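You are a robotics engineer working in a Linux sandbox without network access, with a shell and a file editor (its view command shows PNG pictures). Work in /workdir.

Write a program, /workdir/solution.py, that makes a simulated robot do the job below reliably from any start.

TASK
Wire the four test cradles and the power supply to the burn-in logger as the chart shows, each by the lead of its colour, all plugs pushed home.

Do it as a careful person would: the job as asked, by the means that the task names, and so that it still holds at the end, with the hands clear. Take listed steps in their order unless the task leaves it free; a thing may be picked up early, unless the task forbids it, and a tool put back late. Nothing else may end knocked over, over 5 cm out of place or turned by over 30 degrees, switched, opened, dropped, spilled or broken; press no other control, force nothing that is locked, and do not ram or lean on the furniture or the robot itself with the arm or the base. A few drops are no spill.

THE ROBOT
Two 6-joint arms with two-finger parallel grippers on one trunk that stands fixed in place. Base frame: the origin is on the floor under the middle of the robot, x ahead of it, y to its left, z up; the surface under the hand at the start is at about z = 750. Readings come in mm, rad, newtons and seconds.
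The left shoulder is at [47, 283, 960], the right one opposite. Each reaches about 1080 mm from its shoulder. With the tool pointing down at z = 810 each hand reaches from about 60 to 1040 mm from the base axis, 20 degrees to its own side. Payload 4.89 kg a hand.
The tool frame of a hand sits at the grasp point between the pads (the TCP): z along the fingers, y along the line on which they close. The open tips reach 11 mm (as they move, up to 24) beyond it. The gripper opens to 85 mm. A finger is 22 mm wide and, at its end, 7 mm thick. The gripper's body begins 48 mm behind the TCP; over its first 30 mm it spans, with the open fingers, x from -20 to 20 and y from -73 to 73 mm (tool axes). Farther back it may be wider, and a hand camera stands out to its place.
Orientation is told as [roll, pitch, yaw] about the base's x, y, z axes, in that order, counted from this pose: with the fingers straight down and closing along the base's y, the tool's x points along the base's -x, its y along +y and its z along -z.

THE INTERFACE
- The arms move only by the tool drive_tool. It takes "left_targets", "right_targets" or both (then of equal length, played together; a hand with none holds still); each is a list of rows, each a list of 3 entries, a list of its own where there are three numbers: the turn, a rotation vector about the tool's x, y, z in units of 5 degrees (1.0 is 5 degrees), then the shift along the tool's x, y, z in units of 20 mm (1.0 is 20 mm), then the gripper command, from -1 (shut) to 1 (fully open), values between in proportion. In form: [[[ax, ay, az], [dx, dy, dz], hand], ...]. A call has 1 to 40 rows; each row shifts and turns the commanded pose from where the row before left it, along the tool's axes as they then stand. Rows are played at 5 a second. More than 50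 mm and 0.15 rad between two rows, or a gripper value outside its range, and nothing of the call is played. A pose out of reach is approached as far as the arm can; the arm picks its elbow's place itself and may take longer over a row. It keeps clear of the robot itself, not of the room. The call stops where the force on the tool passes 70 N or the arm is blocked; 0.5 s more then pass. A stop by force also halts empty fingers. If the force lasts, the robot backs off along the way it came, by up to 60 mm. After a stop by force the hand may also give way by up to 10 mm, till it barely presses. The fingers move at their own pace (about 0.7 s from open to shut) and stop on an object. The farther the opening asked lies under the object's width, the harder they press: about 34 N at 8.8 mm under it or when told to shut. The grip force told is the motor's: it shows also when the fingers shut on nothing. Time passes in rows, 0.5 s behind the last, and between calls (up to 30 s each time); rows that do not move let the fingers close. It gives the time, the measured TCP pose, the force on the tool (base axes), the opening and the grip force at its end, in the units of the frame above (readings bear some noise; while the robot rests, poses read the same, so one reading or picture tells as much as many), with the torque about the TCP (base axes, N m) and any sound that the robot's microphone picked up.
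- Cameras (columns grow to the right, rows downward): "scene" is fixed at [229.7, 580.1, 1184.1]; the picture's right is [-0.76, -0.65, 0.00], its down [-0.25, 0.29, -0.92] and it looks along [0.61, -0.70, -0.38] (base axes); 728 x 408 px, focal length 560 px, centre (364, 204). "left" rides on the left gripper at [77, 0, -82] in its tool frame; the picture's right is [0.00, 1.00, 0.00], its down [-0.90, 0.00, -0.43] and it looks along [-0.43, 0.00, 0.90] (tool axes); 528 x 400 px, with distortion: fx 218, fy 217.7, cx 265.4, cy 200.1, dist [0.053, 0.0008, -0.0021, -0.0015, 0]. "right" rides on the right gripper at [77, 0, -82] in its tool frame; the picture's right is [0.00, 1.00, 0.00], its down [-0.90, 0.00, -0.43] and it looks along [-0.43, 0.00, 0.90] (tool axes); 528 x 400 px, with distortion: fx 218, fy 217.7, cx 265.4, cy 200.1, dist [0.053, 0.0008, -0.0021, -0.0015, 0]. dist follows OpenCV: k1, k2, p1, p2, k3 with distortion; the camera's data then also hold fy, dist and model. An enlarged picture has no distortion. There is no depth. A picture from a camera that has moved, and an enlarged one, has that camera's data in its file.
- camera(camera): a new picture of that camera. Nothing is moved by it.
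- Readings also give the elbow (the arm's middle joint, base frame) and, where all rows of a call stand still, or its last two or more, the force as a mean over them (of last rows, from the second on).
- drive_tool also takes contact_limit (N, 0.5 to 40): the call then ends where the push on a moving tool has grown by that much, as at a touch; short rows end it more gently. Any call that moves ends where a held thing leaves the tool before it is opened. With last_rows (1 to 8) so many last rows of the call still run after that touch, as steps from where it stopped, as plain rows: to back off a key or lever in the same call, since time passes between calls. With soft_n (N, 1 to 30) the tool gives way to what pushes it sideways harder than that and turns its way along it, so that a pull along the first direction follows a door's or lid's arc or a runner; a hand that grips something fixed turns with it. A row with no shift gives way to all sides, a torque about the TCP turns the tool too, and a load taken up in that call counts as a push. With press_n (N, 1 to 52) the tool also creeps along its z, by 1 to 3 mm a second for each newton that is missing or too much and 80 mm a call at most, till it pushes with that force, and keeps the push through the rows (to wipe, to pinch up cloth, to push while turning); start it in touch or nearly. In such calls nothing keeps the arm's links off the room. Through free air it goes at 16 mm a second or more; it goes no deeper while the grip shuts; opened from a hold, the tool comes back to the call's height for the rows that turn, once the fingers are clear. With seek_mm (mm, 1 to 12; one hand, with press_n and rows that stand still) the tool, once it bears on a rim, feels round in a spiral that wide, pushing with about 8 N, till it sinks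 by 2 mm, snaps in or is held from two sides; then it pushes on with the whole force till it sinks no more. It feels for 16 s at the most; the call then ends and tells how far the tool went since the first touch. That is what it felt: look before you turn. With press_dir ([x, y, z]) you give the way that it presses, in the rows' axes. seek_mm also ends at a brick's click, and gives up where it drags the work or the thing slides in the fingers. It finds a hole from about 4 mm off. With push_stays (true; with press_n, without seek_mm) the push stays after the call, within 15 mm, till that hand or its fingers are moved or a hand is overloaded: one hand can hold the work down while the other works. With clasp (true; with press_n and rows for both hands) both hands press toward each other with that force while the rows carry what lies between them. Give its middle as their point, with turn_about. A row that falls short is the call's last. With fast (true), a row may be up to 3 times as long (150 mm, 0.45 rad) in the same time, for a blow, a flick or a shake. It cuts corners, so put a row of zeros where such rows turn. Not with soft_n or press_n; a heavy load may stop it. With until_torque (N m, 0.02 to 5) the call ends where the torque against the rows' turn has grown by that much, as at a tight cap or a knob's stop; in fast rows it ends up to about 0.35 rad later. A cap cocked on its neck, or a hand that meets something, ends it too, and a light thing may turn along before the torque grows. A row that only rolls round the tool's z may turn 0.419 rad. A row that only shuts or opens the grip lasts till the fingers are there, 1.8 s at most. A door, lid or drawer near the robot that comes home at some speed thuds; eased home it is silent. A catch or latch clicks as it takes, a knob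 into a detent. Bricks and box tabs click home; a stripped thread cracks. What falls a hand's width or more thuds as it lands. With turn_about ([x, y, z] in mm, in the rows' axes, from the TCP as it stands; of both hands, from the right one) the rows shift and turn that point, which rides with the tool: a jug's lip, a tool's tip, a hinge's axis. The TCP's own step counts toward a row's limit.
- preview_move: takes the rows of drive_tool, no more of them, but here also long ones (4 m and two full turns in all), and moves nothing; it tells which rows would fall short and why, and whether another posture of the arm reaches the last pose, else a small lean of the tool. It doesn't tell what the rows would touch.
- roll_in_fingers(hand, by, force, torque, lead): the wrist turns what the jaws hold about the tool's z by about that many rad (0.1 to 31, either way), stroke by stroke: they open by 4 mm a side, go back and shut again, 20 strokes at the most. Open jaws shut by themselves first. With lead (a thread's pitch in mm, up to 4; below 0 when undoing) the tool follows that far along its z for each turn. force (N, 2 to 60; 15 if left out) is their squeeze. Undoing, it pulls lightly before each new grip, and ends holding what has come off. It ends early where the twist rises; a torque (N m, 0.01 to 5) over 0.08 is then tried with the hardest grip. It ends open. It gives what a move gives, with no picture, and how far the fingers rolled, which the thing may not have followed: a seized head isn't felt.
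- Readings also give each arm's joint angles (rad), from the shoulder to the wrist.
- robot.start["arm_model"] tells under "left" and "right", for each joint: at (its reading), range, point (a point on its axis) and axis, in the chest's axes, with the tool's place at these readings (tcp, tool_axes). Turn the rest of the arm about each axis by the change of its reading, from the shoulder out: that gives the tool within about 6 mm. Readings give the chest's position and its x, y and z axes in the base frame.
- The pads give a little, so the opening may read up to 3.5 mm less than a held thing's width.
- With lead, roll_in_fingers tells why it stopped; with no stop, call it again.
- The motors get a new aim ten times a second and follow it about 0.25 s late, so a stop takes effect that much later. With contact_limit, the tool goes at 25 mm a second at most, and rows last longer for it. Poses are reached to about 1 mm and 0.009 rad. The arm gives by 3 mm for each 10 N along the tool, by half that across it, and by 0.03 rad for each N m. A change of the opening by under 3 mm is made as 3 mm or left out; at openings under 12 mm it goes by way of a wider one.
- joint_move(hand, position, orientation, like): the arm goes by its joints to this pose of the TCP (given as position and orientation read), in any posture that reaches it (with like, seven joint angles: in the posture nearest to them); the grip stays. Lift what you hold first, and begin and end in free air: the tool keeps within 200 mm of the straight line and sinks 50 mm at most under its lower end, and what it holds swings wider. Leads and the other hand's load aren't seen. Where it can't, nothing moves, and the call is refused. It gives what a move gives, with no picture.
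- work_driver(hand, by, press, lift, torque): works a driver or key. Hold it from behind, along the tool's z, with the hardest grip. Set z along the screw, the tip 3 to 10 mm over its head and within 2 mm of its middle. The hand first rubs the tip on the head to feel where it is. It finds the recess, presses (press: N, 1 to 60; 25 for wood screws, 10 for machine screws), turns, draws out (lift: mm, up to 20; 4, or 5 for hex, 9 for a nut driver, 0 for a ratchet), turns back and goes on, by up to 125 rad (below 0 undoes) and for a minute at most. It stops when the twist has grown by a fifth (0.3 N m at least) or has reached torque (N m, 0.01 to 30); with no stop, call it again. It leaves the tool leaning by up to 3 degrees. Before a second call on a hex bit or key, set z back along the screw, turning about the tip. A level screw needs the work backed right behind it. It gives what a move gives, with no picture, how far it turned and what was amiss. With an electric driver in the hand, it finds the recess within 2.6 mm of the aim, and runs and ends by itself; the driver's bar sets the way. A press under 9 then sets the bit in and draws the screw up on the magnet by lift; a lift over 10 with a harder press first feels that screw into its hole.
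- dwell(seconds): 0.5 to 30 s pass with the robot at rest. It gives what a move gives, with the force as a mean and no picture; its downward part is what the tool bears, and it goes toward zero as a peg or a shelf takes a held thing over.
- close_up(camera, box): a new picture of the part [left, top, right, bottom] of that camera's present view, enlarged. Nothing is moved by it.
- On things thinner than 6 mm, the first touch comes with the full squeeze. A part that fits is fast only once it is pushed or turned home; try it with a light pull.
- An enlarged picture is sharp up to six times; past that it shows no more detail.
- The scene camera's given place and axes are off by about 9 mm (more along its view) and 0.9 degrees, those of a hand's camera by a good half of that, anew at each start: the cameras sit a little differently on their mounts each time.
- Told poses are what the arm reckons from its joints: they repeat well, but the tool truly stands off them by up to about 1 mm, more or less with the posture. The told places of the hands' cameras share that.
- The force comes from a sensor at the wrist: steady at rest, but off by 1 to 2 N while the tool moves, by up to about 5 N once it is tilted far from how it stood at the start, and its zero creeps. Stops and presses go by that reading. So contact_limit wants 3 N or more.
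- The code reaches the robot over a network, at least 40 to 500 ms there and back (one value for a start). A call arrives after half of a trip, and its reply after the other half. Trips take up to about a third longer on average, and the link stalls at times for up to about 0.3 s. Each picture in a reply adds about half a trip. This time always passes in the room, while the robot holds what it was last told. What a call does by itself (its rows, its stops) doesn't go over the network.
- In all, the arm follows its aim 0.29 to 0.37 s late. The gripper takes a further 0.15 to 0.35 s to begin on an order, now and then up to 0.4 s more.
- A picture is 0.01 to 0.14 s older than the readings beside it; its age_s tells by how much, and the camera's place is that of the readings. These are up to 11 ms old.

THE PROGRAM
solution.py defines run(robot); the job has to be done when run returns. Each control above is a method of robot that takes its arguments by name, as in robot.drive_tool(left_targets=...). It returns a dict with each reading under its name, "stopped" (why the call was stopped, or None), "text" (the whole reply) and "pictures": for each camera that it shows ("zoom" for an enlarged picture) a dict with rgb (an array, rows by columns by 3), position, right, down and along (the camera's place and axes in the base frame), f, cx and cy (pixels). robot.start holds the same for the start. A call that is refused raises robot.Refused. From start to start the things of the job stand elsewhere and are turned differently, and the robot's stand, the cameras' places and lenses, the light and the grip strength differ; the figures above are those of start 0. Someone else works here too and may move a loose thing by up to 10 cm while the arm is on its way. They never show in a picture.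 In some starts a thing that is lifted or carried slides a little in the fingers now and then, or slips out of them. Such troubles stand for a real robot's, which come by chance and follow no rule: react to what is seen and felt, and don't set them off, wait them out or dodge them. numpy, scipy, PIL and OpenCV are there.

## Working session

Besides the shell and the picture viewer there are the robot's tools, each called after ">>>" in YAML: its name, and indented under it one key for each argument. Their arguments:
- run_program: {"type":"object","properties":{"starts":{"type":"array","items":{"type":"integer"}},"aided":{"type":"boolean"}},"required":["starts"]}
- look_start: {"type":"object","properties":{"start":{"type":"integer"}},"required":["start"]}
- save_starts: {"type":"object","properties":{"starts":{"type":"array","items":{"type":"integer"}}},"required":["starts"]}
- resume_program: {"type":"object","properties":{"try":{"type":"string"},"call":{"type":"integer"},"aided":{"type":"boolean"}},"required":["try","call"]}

Start 0 reads:
clock: 0.0
left_position: [665.4, 228.0, 1061.5]
left_orientation: [0.0, 0.0, 0.0]
left_wrist_force: [0.0, 0.0, 0.0]
left_torque: [0.0, 0.0, 0.0]
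left_finger_gap: 85.1
left_grasp_force: 0.1
left_joint angles: [0.094, 0.319, 0.0, 1.405, 1.724, 1.571, 0.094]
left_elbow: [192.0, 400.1, 1363.9]
right_position: [676.4, -262.2, 1065.1]
right_orientation: [0.0, 0.0, -0.002]
right_wrist_force: [0.0, 0.0, 0.0]
right_torque: [0.0, 0.0, 0.0]
right_finger_gap: 85.1
right_grasp_force: 0.1
right_joint angles: [0.038, 0.321, 0.0, 1.393, 1.714, 1.571, 0.04]
right_elbow: [194.0, -408.0, 1363.1]
chest position: [-0.0, -0.1, 960.1]
chest axes: [[1.0, -0.0004, 0.0], [0.0004, 1.0, 0.0], [0.0, 0.0, 1.0]]
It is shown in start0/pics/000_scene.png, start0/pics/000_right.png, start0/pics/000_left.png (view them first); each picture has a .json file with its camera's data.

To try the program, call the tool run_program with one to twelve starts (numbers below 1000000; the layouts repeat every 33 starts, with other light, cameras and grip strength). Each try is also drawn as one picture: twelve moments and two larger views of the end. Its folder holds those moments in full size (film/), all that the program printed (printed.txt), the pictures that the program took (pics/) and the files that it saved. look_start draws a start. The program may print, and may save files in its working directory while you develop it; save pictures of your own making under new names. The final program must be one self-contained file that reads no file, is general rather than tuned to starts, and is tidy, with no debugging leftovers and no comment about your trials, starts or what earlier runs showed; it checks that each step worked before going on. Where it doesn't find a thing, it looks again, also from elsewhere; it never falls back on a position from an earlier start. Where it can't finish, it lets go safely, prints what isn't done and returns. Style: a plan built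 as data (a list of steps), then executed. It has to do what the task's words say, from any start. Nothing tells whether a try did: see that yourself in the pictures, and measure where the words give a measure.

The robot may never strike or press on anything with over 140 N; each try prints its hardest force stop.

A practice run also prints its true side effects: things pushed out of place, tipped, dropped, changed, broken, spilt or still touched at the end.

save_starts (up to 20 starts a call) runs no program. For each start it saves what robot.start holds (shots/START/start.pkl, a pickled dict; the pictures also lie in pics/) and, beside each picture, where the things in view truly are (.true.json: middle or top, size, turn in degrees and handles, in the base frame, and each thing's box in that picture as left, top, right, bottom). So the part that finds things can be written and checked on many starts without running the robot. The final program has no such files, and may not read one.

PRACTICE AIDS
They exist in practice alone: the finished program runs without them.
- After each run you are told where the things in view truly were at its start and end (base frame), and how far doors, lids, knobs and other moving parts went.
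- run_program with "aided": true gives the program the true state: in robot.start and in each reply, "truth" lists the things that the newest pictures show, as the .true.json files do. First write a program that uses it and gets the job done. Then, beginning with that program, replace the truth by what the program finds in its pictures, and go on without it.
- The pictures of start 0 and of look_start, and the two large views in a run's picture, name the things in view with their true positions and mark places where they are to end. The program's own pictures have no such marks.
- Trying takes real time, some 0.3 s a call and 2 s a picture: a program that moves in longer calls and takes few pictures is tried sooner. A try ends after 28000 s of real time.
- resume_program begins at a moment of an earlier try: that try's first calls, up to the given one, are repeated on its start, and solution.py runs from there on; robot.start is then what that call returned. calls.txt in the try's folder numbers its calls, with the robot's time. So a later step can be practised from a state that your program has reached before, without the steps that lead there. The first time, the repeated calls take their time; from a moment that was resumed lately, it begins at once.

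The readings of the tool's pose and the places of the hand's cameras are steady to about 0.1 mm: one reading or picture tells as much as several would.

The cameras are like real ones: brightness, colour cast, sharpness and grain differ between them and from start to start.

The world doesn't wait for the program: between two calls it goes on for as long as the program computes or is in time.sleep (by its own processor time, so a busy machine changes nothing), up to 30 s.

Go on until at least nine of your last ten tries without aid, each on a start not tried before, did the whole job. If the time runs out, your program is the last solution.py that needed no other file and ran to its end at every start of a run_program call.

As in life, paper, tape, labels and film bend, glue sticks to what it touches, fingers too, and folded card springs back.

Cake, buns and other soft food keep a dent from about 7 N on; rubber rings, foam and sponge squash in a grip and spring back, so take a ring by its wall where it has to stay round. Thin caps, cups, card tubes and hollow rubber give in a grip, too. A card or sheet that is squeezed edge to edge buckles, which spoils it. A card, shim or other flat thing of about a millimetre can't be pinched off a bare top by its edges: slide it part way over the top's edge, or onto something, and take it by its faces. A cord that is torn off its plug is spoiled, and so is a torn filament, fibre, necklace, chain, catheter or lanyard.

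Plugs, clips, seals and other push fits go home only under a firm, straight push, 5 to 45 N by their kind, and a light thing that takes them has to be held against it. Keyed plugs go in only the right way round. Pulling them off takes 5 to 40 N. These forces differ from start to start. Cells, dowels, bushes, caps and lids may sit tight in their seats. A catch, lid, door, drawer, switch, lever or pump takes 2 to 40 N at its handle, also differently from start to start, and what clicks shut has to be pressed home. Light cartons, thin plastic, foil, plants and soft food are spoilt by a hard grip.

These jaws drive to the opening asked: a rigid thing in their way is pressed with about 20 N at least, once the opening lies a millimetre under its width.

```bash
cd /workdir; ls -laR . | head -50; cat start0/pics/*.json; nproc; free -g; python3 -V; pip list 2>/dev/null
```

```text
.:
total 16
drwxr-xr-x  4 agent agent 4096 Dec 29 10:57 .
drwxr-xr-x 22 root  root  4096 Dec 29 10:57 ..
drwxr-xr-x  2 agent agent 4096 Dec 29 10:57 pics
drwxr-xr-x  3 agent agent 4096 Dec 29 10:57 start0

./pics:
total 8
drwxr-xr-x 2 agent agent 4096 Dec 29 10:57 .
drwxr-xr-x 4 agent agent 4096 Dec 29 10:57 ..

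./start0:
total 12
drwxr-xr-x 3 agent agent 4096 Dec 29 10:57 .
drwxr-xr-x 4 agent agent 4096 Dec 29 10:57 ..
drwxr-xr-x 2 agent agent 4096 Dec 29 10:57 pics

./start0/pics:
total 1020
drwxr-xr-x 2 agent agent   4096 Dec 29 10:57 .
drwxr-xr-x 3 agent agent   4096 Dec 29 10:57 ..
-rw-r--r-- 1 agent agent    273 Jan  1  1970 000_left.json
-rw-r--r-- 1 agent agent 297884 Jan  1  1970 000_left.png
-rw-r--r-- 1 agent agent    273 Jan  1  1970 000_right.json
-rw-r--r-- 1 agent agent 305276 Jan  1  1970 000_right.png
-rw-r--r-- 1 agent agent    194 Jan  1  1970 000_scene.json
-rw-r--r-- 1 agent agent 413942 Jan  1  1970 000_scene.png
{"position": [588.5, 229.3, 1143.8], "right": [0.0017, 1.0, -0.0002], "down": [0.9029, -0.0014, 0.4298], "along": [0.4298, -0.0009, -0.9029], "f": 218.0, "cx": 265.4, "cy": 200.1, "fy": 217.7, "dist": [0.053, 0.0008, -0.0021, -0.0015, 0], "model": "radial", "age_s": 0.117}{"position": [599.8, -261.6, 1147.8], "right": [0.002, 1.0, -0.0003], "down": [0.9028, -0.0017, 0.4299], "along": [0.4299, -0.0011, -0.9028], "f": 218.0, "cx": 265.4, "cy": 200.1, "fy": 217.7, "dist": [0.053, 0.0008, -0.0021, -0.0015, 0], "model": "radial", "age_s": 0.107}{"position": [229.7, 580.1, 1184.1], "right": [-0.7558, -0.6548, 0.0], "down": [-0.2492, 0.2876, -0.9248], "along": [0.6055, -0.699, -0.3805], "f": 560.5, "cx": 364.0, "cy": 204.0, "age_s": 0.1}2
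               total        used        free      shared  buff/cache   available
Mem:               3           0           3           0           0           3
Swap:              0           0           0
Python 3.13.15
```

View /workdir/start0/pics/000_scene.png

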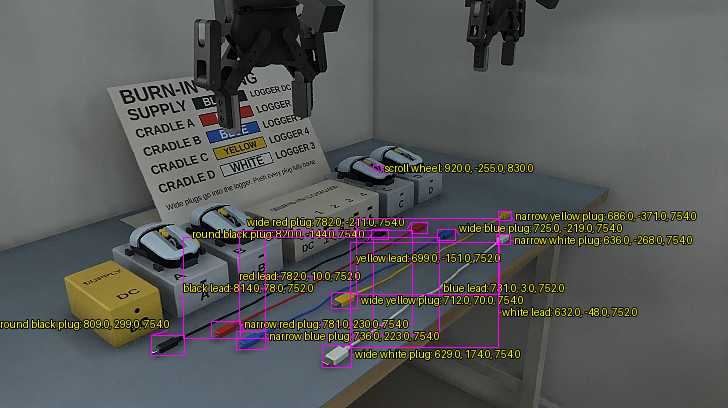

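View /workdir/start0/pics/000_left.png

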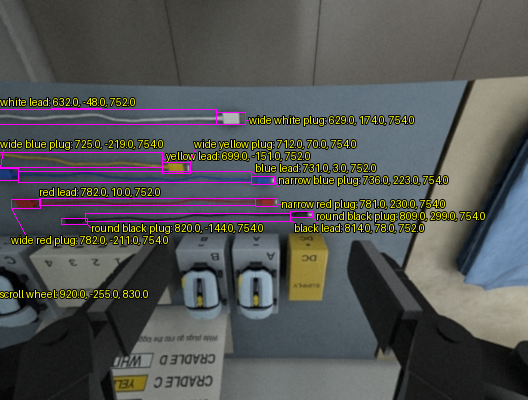

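View /workdir/start0/pics/000_right.png

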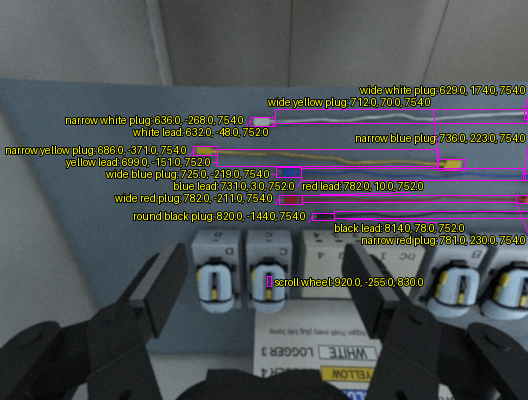

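>>> save_starts:
  starts: [0,1,2,3,4,5,6,7,8,9,10,11,12,13,14,15,16,17,18,19]

```text
shots/0: start.pkl, pics/000_scene.true.json, pics/000_right.true.json, pics/000_left.true.json
shots/1: start.pkl, pics/000_scene.true.json, pics/000_right.true.json, pics/000_left.true.json
shots/2: start.pkl, pics/000_scene.true.json, pics/000_right.true.json, pics/000_left.true.json
shots/3: start.pkl, pics/000_scene.true.json, pics/000_right.true.json, pics/000_left.true.json
shots/4: start.pkl, pics/000_scene.true.json, pics/000_right.true.json, pics/000_left.true.json
shots/5: start.pkl, pics/000_scene.true.json, pics/000_right.true.json, pics/000_left.true.json
shots/6: start.pkl, pics/000_scene.true.json, pics/000_right.true.json, pics/000_left.true.json
shots/7: start.pkl, pics/000_scene.true.json, pics/000_right.true.json, pics/000_left.true.json
shots/8: start.pkl, pics/000_scene.true.json, pics/000_right.true.json, pics/000_left.true.json
shots/9: start.pkl, pics/000_scene.true.json, pics/000_right.true.json, pics/000_left.true.json
shots/10: start.pkl, pics/000_scene.true.json, pics/000_right.true.json, pics/000_left.true.json
shots/11: start.pkl, pics/000_scene.true.json, pics/000_right.true.json, pics/000_left.true.json
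shots/12: start.pkl, pics/000_scene.true.json, pics/000_right.true.json, pics/000_left.true.json
shots/13: start.pkl, pics/000_scene.true.json, pics/000_right.true.json, pics/000_left.true.json
shots/14: start.pkl, pics/000_scene.true.json, pics/000_right.true.json, pics/000_left.true.json
shots/15: start.pkl, pics/000_scene.true.json, pics/000_right.true.json, pics/000_left.true.json
shots/16: start.pkl, pics/000_scene.true.json, pics/000_right.true.json, pics/000_left.true.json
shots/17: start.pkl, pics/000_scene.true.json, pics/000_right.true.json, pics/000_left.true.json
shots/18: start.pkl, pics/000_scene.true.json, pics/000_right.true.json, pics/000_left.true.json
shots/19: start.pkl, pics/000_scene.true.json, pics/000_right.true.json, pics/000_left.true.json
```

>>> save_starts:
  starts: [20,21,22,23,24,25,26,27,28,29,30,31,32]

```text
shots/20: start.pkl, pics/000_scene.true.json, pics/000_right.true.json, pics/000_left.true.json
shots/21: start.pkl, pics/000_scene.true.json, pics/000_right.true.json, pics/000_left.true.json
shots/22: start.pkl, pics/000_scene.true.json, pics/000_right.true.json, pics/000_left.true.json
shots/23: start.pkl, pics/000_scene.true.json, pics/000_right.true.json, pics/000_left.true.json
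shots/24: start.pkl, pics/000_scene.true.json, pics/000_right.true.json, pics/000_left.true.json
shots/25: start.pkl, pics/000_scene.true.json, pics/000_right.true.json, pics/000_left.true.json
shots/26: start.pkl, pics/000_scene.true.json, pics/000_right.true.json, pics/000_left.true.json
shots/27: start.pkl, pics/000_scene.true.json, pics/000_right.true.json, pics/000_left.true.json
shots/28: start.pkl, pics/000_scene.true.json, pics/000_right.true.json, pics/000_left.true.json
shots/29: start.pkl, pics/000_scene.true.json, pics/000_right.true.json, pics/000_left.true.json
shots/30: start.pkl, pics/000_scene.true.json, pics/000_right.true.json, pics/000_left.true.json
shots/31: start.pkl, pics/000_scene.true.json, pics/000_right.true.json, pics/000_left.true.json
shots/32: start.pkl, pics/000_scene.true.json, pics/000_right.true.json, pics/000_left.true.json
```

```bash
cd /workdir; mkdir -p v; cat > montage.py <<'E'
import sys,cv2,numpy as np
def mont(files,cols,out,scale=1):
    ims=[cv2.imread(f) if isinstance(f,str) else f for f in files]
    if scale!=1: ims=[cv2.resize(i,None,fx=scale,fy=scale,interpolation=cv2.INTER_CUBIC if scale>1 else cv2.INTER_AREA) for i in ims]
    h=max(i.shape[0] for i in ims);w=max(i.shape[1] for i in ims)
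    rows=(len(ims)+cols-1)//cols
    M=np.zeros((rows*h,cols*w,3),np.uint8)
    for k,i in enumerate(ims):
        if i.ndim==2: i=cv2.cvtColor(i,cv2.COLOR_GRAY2BGR)
        M[k//cols*h:k//cols*h+i.shape[0],k%cols*w:k%cols*w+i.shape[1]]=i
    cv2.imwrite(out,M)
if __name__=='__main__':
    mont(sys.argv[4:],int(sys.argv[2]),sys.argv[1],float(sys.argv[3]))
E
python3 montage.py v/a.png 3 0.9 shots/{0..11}/pics/000_scene.png; python3 montage.py v/b.png 1 2.2 shots/0/pics/000_scene.png; python3 montage.py v/c.png 4 0.9 shots/{0..5}/pics/000_{right,left}.png
```

```text
(no output)
```

View /workdir/v/a.png

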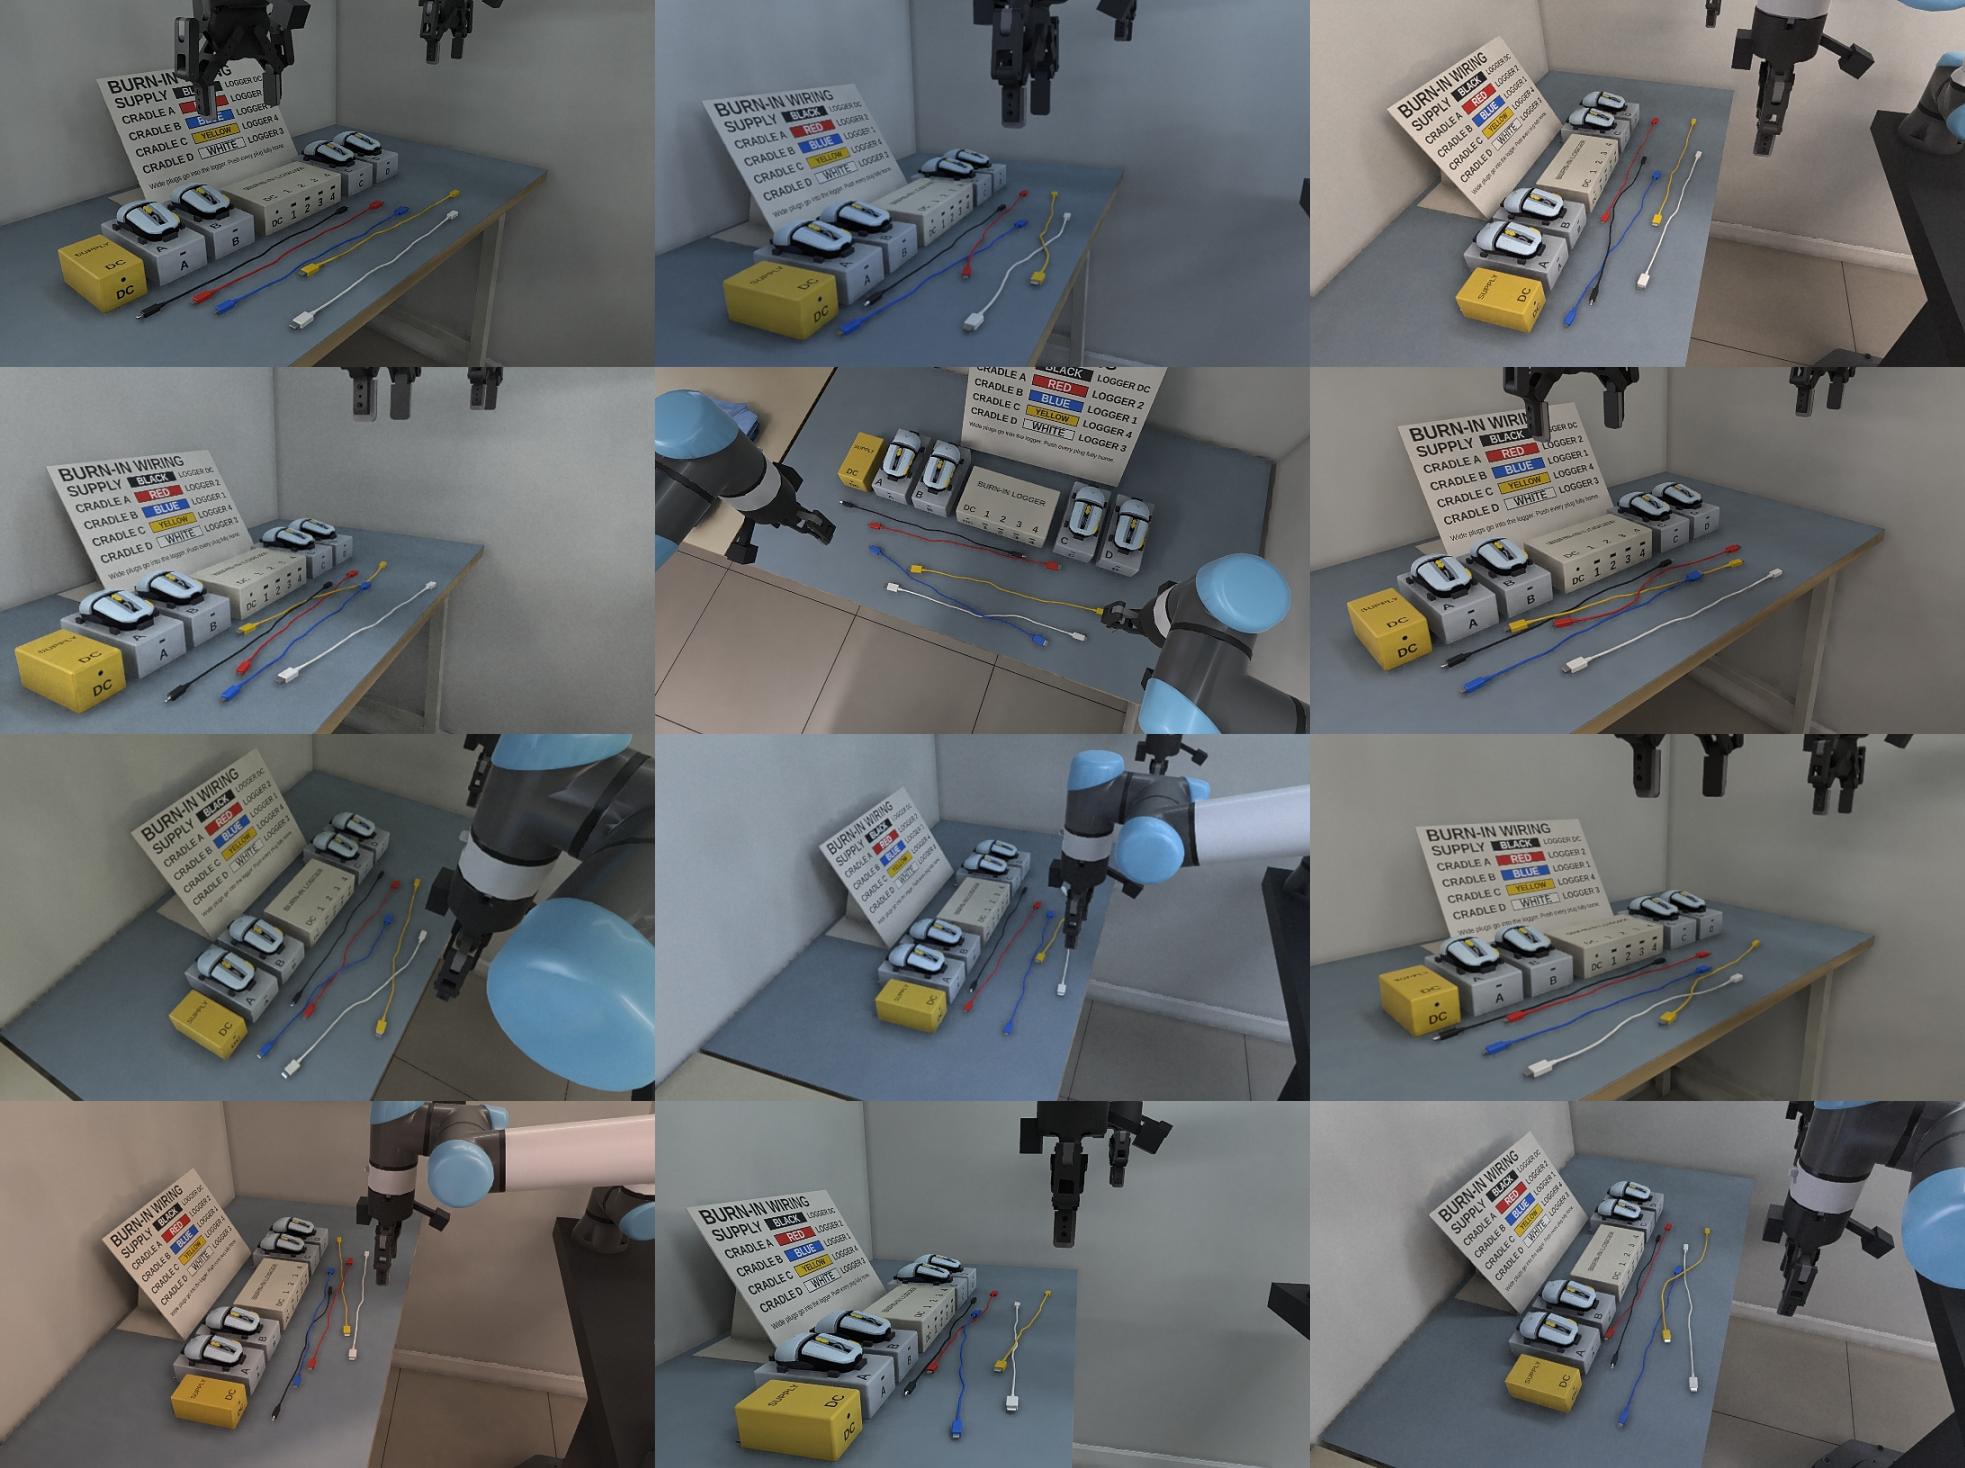

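View /workdir/v/b.png

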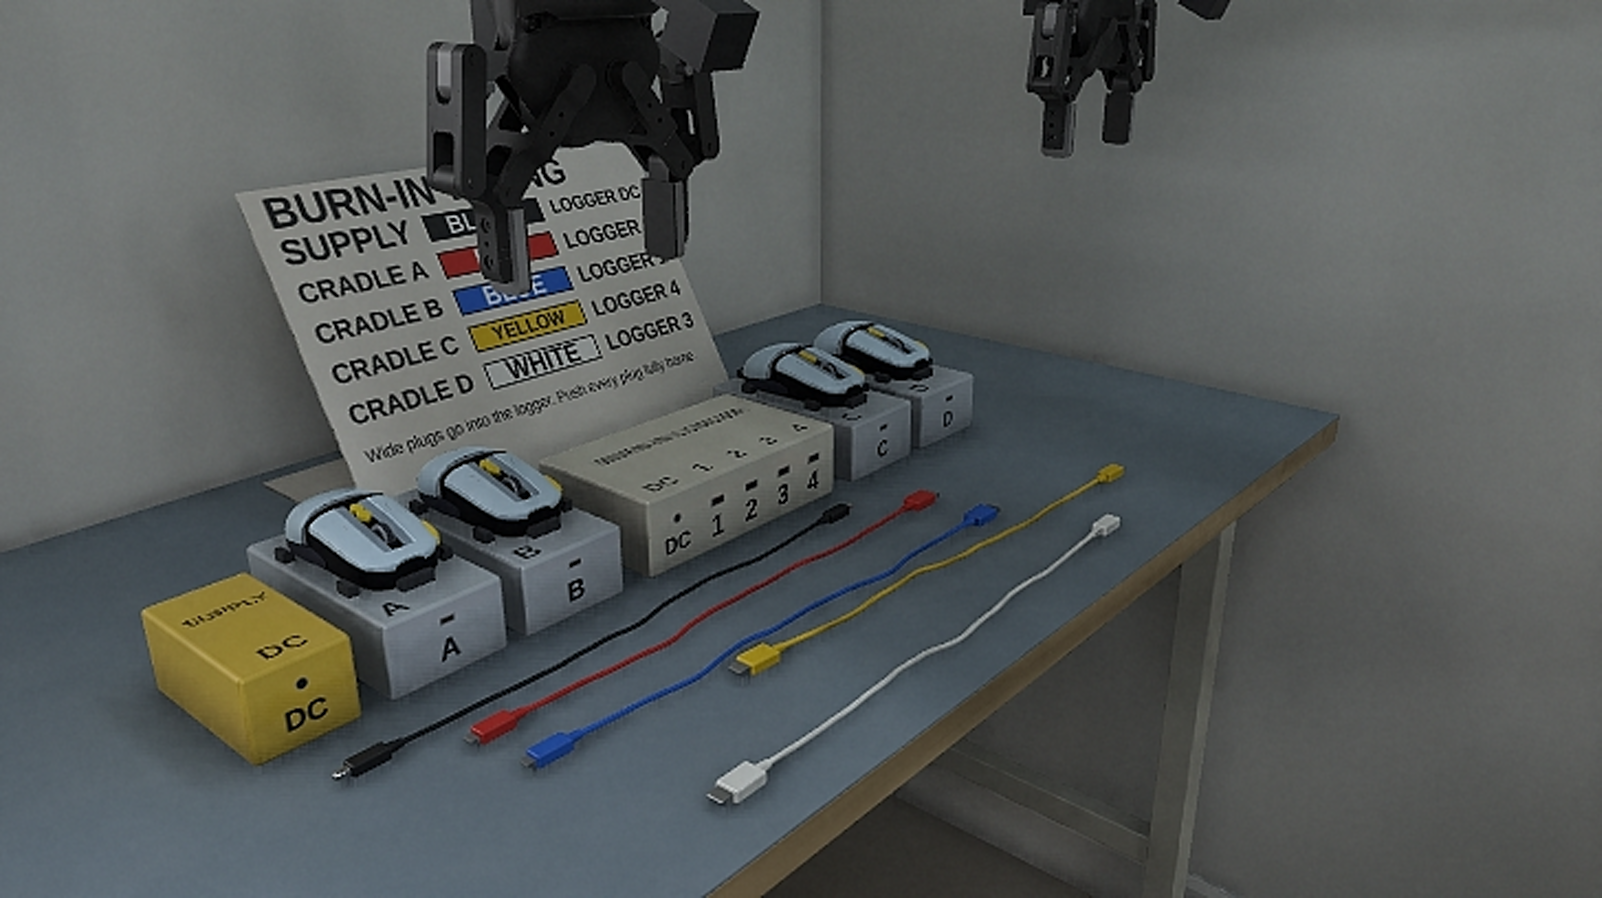

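View /workdir/v/c.png

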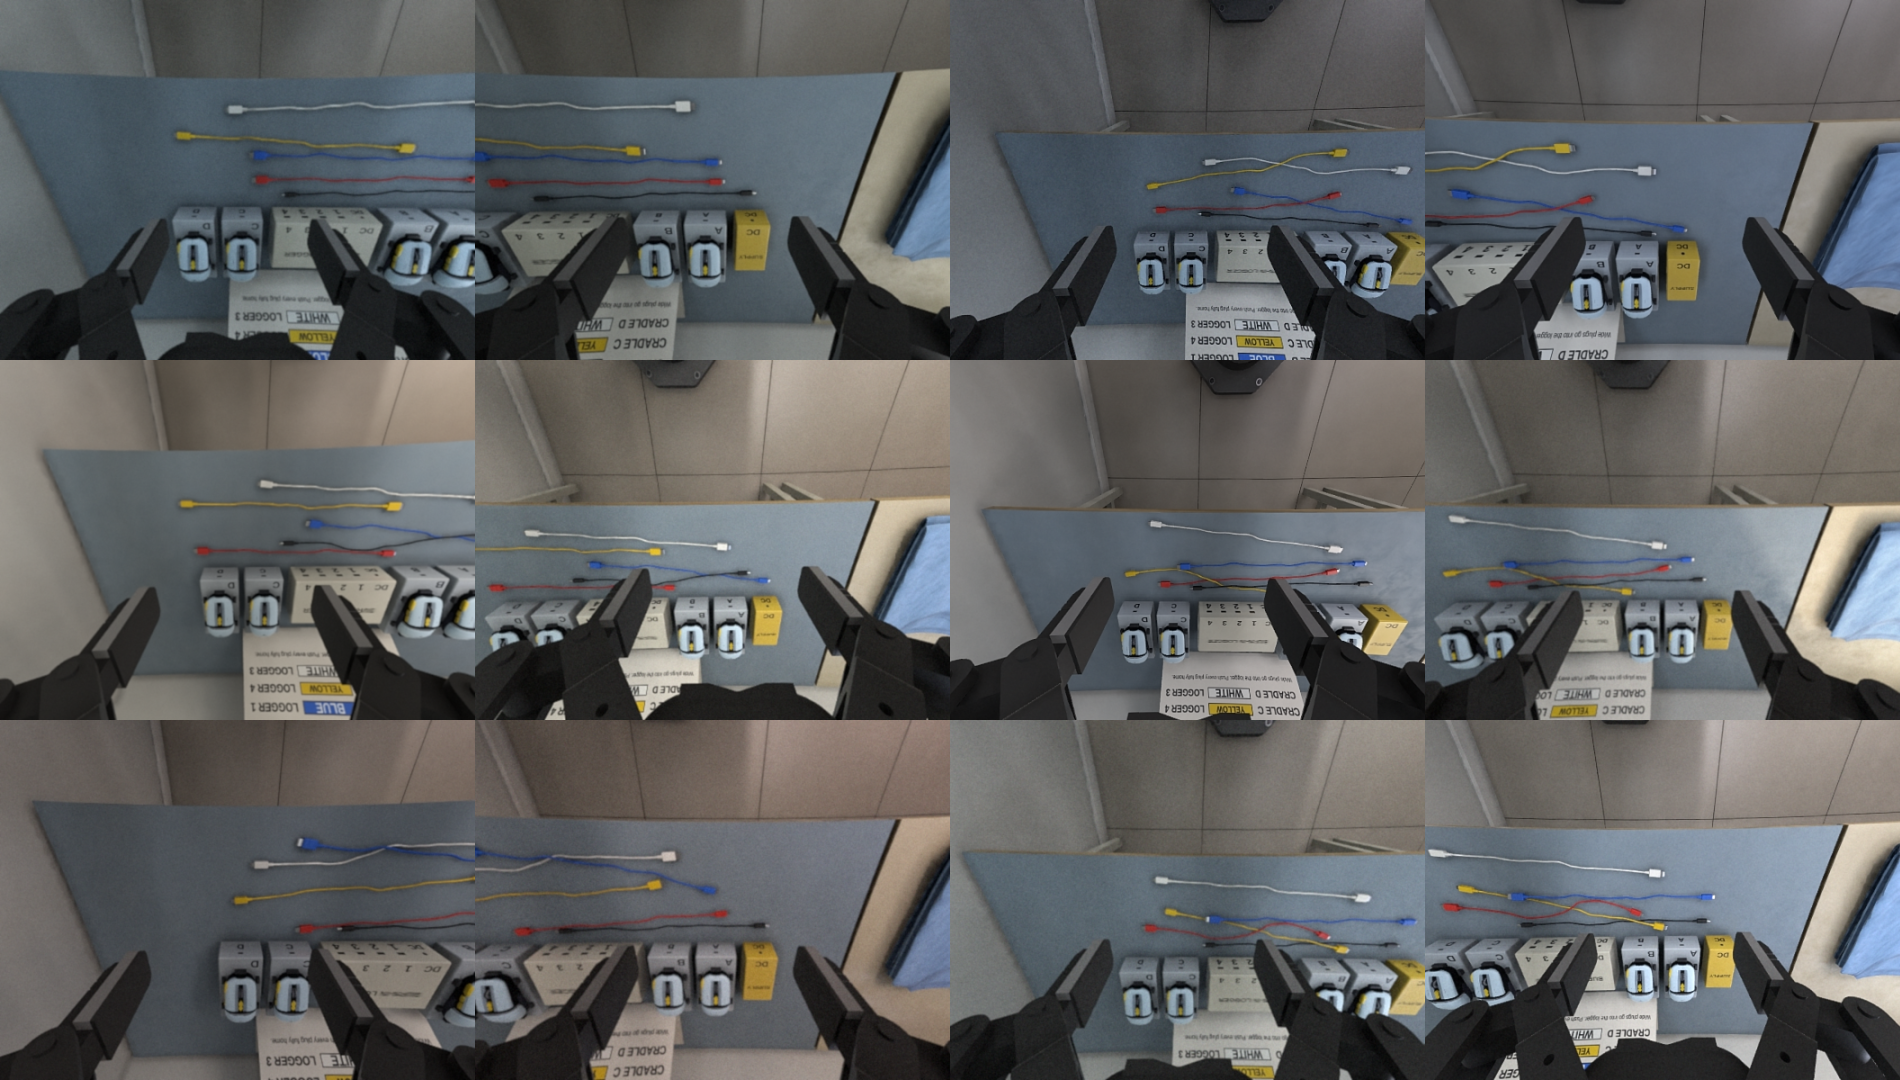

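```bash
cd /workdir; python3 montage.py v/a.png 4 0.68 shots/{12..32}/pics/000_scene.png; cat > tr.py <<'E'
import json,pickle,numpy as np
def things(s):
    out=[]
    for c in ('scene','left','right'):
        for t in json.load(open(f'shots/{s}/pics/000_{c}.true.json'))['things']:
            if not any(o['name']==t['name'] and o['centre']==t['centre'] for o in out): out.append(t)
    return out
if __name__=='__main__':
  names=set()
  for s in range(33):
    T=things(s); st=pickle.load(open(f'shots/{s}/start.pkl','rb'))
    names|={t['name'] for t in T}
    print(s,[int(v) for v in st['left_position']],[int(v) for v in st['right_position']],int(st['chest position'][2]),[t['centre'] for t in T if 'wheel' in t['name']])
    print('   ',' '.join(f"{t['name'].split()[0][0]}{t['name'].split()[1][:3]}({t['centre'][0]:.0f},{t['centre'][1]:.0f},{t['yaw']:.0f})"+('' if t['centre'][2]==754 else f"z{t['centre'][2]:.0f}") for t in T if 'plug' in t['name']))
  print(names)
E
python3 tr.py
```

```text
0 [665, 228, 1061] [676, -262, 1065] 960 [[920.0, -255.0, 830.0]]
    rbla(809,299,1) rbla(820,-144,-179) nred(781,230,0) wred(782,-211,-180) nblu(736,223,-1) wblu(725,-219,179) wyel(712,70,-3) nyel(686,-371,177) wwhi(629,174,1) nwhi(636,-268,-179)
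1 [593, 266, 1040] [564, -257, 1121] 960 [[921.0, 210.0, 830.0]]
    rbla(831,227,-4) rbla(798,-215,176) nred(741,102,18)z755 wred(784,-335,-179) nblu(818,299,-12) wblu(727,-133,168) wyel(629,81,1) nyel(712,-350,-169) wwhi(674,229,-3) nwhi(649,-208,-175)
2 [532, 175, 1112] [654, -313, 1102] 960 [[920.0, -360.0, 830.0]]
    rbla(773,244,2)z755 rbla(788,-194,-180) nred(818,41,-2) wred(804,-400,178) nblu(798,299,-5) wblu(740,-138,172) wyel(703,19,-2) nyel(688,-423,178) wwhi(692,188,-5) nwhi(649,-252,175)
3 [537, 159, 1112] [518, -213, 1122] 960 []
    rbla(782,254,4) rbla(805,-188,-175)z755 nred(746,160,15) wred(792,-278,179) nblu(720,219,2) wblu(733,-223,-178) wyel(822,58,-8) nyel(756,-369,-170) wwhi(678,146,-8) nwhi(613,-291,172)
4 [635, 205, 1070] [659, -370, 1037] 960 [[920.0, -360.0, 830.0]]
    rbla(807,311,2) rbla(820,-132,-178) nred(776,219,6) wred(821,-220,-174) nblu(718,193,-14) wblu(644,-240,170) wyel(707,81,13) nyel(752,-358,-174) wwhi(647,116,5) nwhi(680,-321,-180)
5 [615, 166, 1100] [565, -241, 1078] 960 [[921.0, 210.0, 830.0]]
    rbla(808,263,0) rbla(814,-180,-179) nred(779,93,-24) wred(762,-330,174) nblu(739,268,0) wblu(734,-174,178)z757 wyel(822,151,-15)z755 nyel(716,-277,166) wwhi(678,145,-5) nwhi(636,-295,175)
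6 [543, 138, 1117] [639, -339, 1068] 959 [[920.0, -305.0, 830.0]]
    rbla(811,112,1) rbla(820,-331,-179) nred(772,124,-2) wred(770,-316,180) nblu(801,236,-9) wblu(734,-193,-176) wyel(627,81,9) nyel(721,-350,-168) wwhi(737,241,-12) nwhi(641,-185,-176)
7 [602, 259, 1017] [520, -206, 1097] 959 [[921.0, 210.0, 830.0]]
    rbla(828,184,0) rbla(832,-260,-180) nred(816,248,-5) wred(776,-192,175) nblu(715,282,2) wblu(730,-160,-178) wyel(710,35,-7) nyel(656,-404,176) wwhi(637,130,5) nwhi(723,-298,-152)
8 [533, 171, 1103] [574, -249, 1074] 960 []
    rbla(878,258,-1) rbla(871,-186,179) nred(859,159,1) wred(834,-282,175) nblu(797,228,-2) wblu(782,-214,178) wyel(693,-7,14) nyel(796,-432,-165) wwhi(714,214,-2) nwhi(710,-221,-180)
9 [593, 282, 1074] [531, -177, 1102] 960 [[921.0, 310.0, 830.0]]
    rbla(789,386,-1) rbla(786,-54,-170) nred(756,232,1) wred(766,-210,-178) nblu(773,292,5) wblu(807,-148,-176) wyel(705,100,15) nyel(825,-326,-164) wwhi(673,179,7) nwhi(724,-260,-173)
10 [658, 130, 1016] [572, -336, 1050] 960 [[970.0, 110.0, 830.0]]
    rbla(882,65,0) rbla(884,-379,-179) nred(869,-8,1) wred(845,-447,178) nblu(784,152,12) wblu(856,-282,173)z757 wyel(759,-38,-4) nyel(710,-477,175) wwhi(723,75,6) nwhi(774,-364,-173)
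11 [576, 159, 1077] [553, -378, 1028] 959 []
    rbla(860,150,3) rbla(878,-292,-178) nred(894,85,-10) wred(863,-355,179) nblu(799,271,-1) wblu(790,-171,179) wyel(767,51,22)z755 nyel(745,-366,-171) wwhi(683,157,14) nwhi(791,-271,-172)
12 [518, 212, 1098] [658, -239, 1082] 960 [[920.0, -255.0, 830.0]]
    rbla(803,219,2) rbla(820,-224,-178) nred(756,147,8) wred(815,-291,-172) nblu(737,263,1) wblu(747,-178,-179) wyel(712,133,1) nyel(725,-306,-174) wwhi(661,116,12) nwhi(754,-307,-154)z755
13 [626, 297, 1076] [560, -338, 1102] 960 [[921.0, 210.0, 830.0]]
    rbla(818,221,-2) rbla(804,-223,178) nred(758,165,1) wred(770,-273,-170)z755 nblu(776,247,-5) wblu(740,-192,175) wyel(715,51,2) nyel(814,-378,-167) wwhi(631,126,0) nwhi(632,-315,-180)
14 [546, 127, 1117] [556, -328, 1092] 960 [[920.0, -305.0, 830.0]]
    rbla(819,209,0) rbla(819,-234,-180) nred(793,127,6) wred(789,-314,178) nblu(760,212,-2) wblu(741,-230,176)z755 wyel(706,49,10) nyel(782,-386,-170) wwhi(683,203,1) nwhi(690,-239,-179)
15 [603, 190, 1075] [648, -425, 1092] 960 [[970.0, -410.0, 830.0]]
    rbla(879,132,0) rbla(877,-311,180) nred(871,50,-3) wred(848,-391,177) nblu(801,177,0) wblu(800,-264,180) wyel(747,59,10) nyel(714,-375,174) wwhi(700,80,9) nwhi(805,-348,-166)
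16 [619, 186, 1062] [561, -271, 1086] 959 [[971.0, 160.0, 830.0]]
    rbla(873,229,-3) rbla(852,-214,177) nred(828,-4,-6) wred(780,-443,174) nblu(798,173,0) wblu(806,-269,-178)z757 wyel(730,55,36)z755 nyel(767,-367,-177) wwhi(752,161,13) nwhi(743,-268,-178)
17 [547, 121, 1102] [614, -412, 1027] 959 [[920.0, -460.0, 830.0]]
    rbla(817,167,-4) rbla(789,-276,176) nred(828,39,-4) wred(794,-402,176) nblu(730,190,-1) wblu(747,-251,-173) wyel(619,111,16) nyel(739,-314,-164) wwhi(623,9,3) nwhi(643,-433,-177)
18 [575, 212, 1060] [617, -406, 1036] 959 [[920.0, -410.0, 830.0]]
    rbla(779,226,13) rbla(817,-215,-175) nred(763,91,7) wred(791,-342,-176) nblu(777,163,6) wblu(810,-276,-166) wyel(623,107,12) nyel(720,-325,-167) wwhi(660,212,2) nwhi(678,-229,-172)
19 [513, 226, 1095] [681, -282, 1050] 960 [[920.0, -310.0, 830.0]]
    rbla(828,295,-1) rbla(823,-149,179) nred(780,128,0) wred(782,-314,-180) nblu(731,333,3) wblu(751,-108,-177) wyel(653,152,12) nyel(743,-281,-168) wwhi(706,236,3) nwhi(752,-203,-168)
20 [525, 196, 1114] [596, -330, 1061] 959 [[920.0, -305.0, 830.0]]
    rbla(775,242,8) rbla(834,-197,-172) nred(758,105,3) wred(778,-336,-177) nblu(726,188,1) wblu(737,-254,-179) wyel(627,52,7) nyel(740,-374,-165) wwhi(710,100,-7) nwhi(652,-336,173)
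21 [553, 86, 1101] [678, -379, 1068] 959 [[970.0, -355.0, 830.0]]
    rbla(851,102,-2) rbla(859,-338,179) nred(874,-7,-11) wred(804,-442,171) nblu(668,48,17) wblu(797,-374,-163) wyel(762,-19,14) nyel(728,-447,178) wwhi(837,181,-15) nwhi(721,-236,143)z755
22 [603, 284, 1035] [490, -271, 1101] 960 [[921.0, 210.0, 830.0]]
    rbla(810,240,-2) rbla(795,-204,178) nred(820,135,0) wred(817,-306,180) nblu(747,239,0) wblu(746,-203,180) wyel(717,80,-7) nyel(658,-355,-177) wwhi(680,149,0) nwhi(682,-289,178)
23 [557, 313, 1075] [572, -184, 1025] 960 [[920.0, -205.0, 830.0]]
    rbla(807,310,0) rbla(807,-134,-180) nred(768,192,4) wred(797,-249,-176) nblu(746,258,0) wblu(748,-184,-180) wyel(708,186,2)z757 nyel(711,-255,-179) wwhi(704,260,-3) nwhi(684,-182,177)
24 [516, 217, 1079] [642, -199, 1014] 960 [[920.0, -205.0, 830.0]]
    rbla(805,345,0) rbla(824,-97,-167)z755 nred(818,262,-2) wred(799,-180,178) nblu(713,290,4) wblu(745,-150,-176) wyel(717,56,-2) nyel(701,-385,178) wwhi(653,326,4) nwhi(688,-115,-176)
25 [548, 120, 1065] [681, -351, 1049] 959 [[920.0, -305.0, 830.0]]
    rbla(820,182,-3) rbla(799,-261,177) nred(762,74,-1) wred(755,-368,179) nblu(726,143,2) wblu(741,-299,-178) wyel(708,40,-8) nyel(652,-394,176) wwhi(639,53,7) nwhi(686,-379,175)
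26 [515, 219, 1114] [589, -232, 1086] 959 [[920.0, -255.0, 830.0]]
    rbla(799,246,0) rbla(827,-193,-163) nred(820,54,-8)z755 wred(780,-384,175) nblu(820,168,-4) wblu(818,-268,-163)z755 wyel(720,147,2) nyel(732,-295,-178) wwhi(736,301,-12) nwhi(643,-131,168)
27 [661, 279, 1042] [566, -244, 1066] 959 [[921.0, 210.0, 830.0]]
    rbla(776,286,2) rbla(793,-157,-178) nred(766,131,-2) wred(754,-310,178) nblu(747,265,0) wblu(745,-176,180) wyel(823,189,-2) nyel(810,-253,178) wwhi(699,296,-8) nwhi(636,-142,172)
28 [543, 139, 1080] [620, -330, 1105] 959 [[920.0, -355.0, 830.0]]
    rbla(797,177,-14) rbla(825,-253,177) nred(820,92,-14) wred(779,-344,172) nblu(752,190,-1) wblu(741,-252,179) wyel(707,-21,-4) nyel(674,-461,176) wwhi(632,24,14) nwhi(735,-402,-170)
29 [537, 284, 1012] [681, -261, 1017] 960 [[920.0, -260.0, 830.0]]
    rbla(813,320,2) rbla(830,-123,-178) nred(758,257,2) wred(771,-185,-178) nblu(768,339,3) wblu(789,-102,-177) wyel(699,231,-6) nyel(650,-208,174) wwhi(666,365,-2) nwhi(648,-76,178)
30 [541, 143, 1108] [543, -314, 1084] 960 []
    rbla(815,148,1) rbla(821,-295,-179) nred(763,68,6) wred(812,-371,-174) nblu(651,134,7) wblu(778,-288,-161) wyel(706,74,5) nyel(747,-366,-170) wwhi(695,206,-1) nwhi(688,-228,-166)
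31 [540, 148, 1090] [547, -298, 1050] 960 [[920.0, -255.0, 830.0]]
    rbla(817,221,-1) rbla(808,-222,179) nred(762,160,0) wred(763,-281,-180) nblu(723,217,-2)z755 wblu(644,-214,172) wyel(717,112,-3) nyel(646,-322,175) wwhi(650,151,5) nwhi(688,-288,-175)
32 [623, 284, 1041] [591, -295, 1031] 959 [[920.0, 260.0, 830.0]]
    rbla(785,326,2) rbla(715,-106,159) nred(816,248,-2) wred(832,-191,-167) nblu(828,169,-5) wblu(786,-269,175) wyel(754,235,0) nyel(753,-207,180) wwhi(676,311,-5) nwhi(638,-129,175)
{'scroll wheel', 'red lead', 'narrow white plug', 'yellow lead', 'wide yellow plug', 'blue lead', 'narrow red plug', 'narrow blue plug', 'narrow yellow plug', 'round black plug', 'wide white plug', 'white lead', 'wide blue plug', 'black lead', 'wide red plug'}
```

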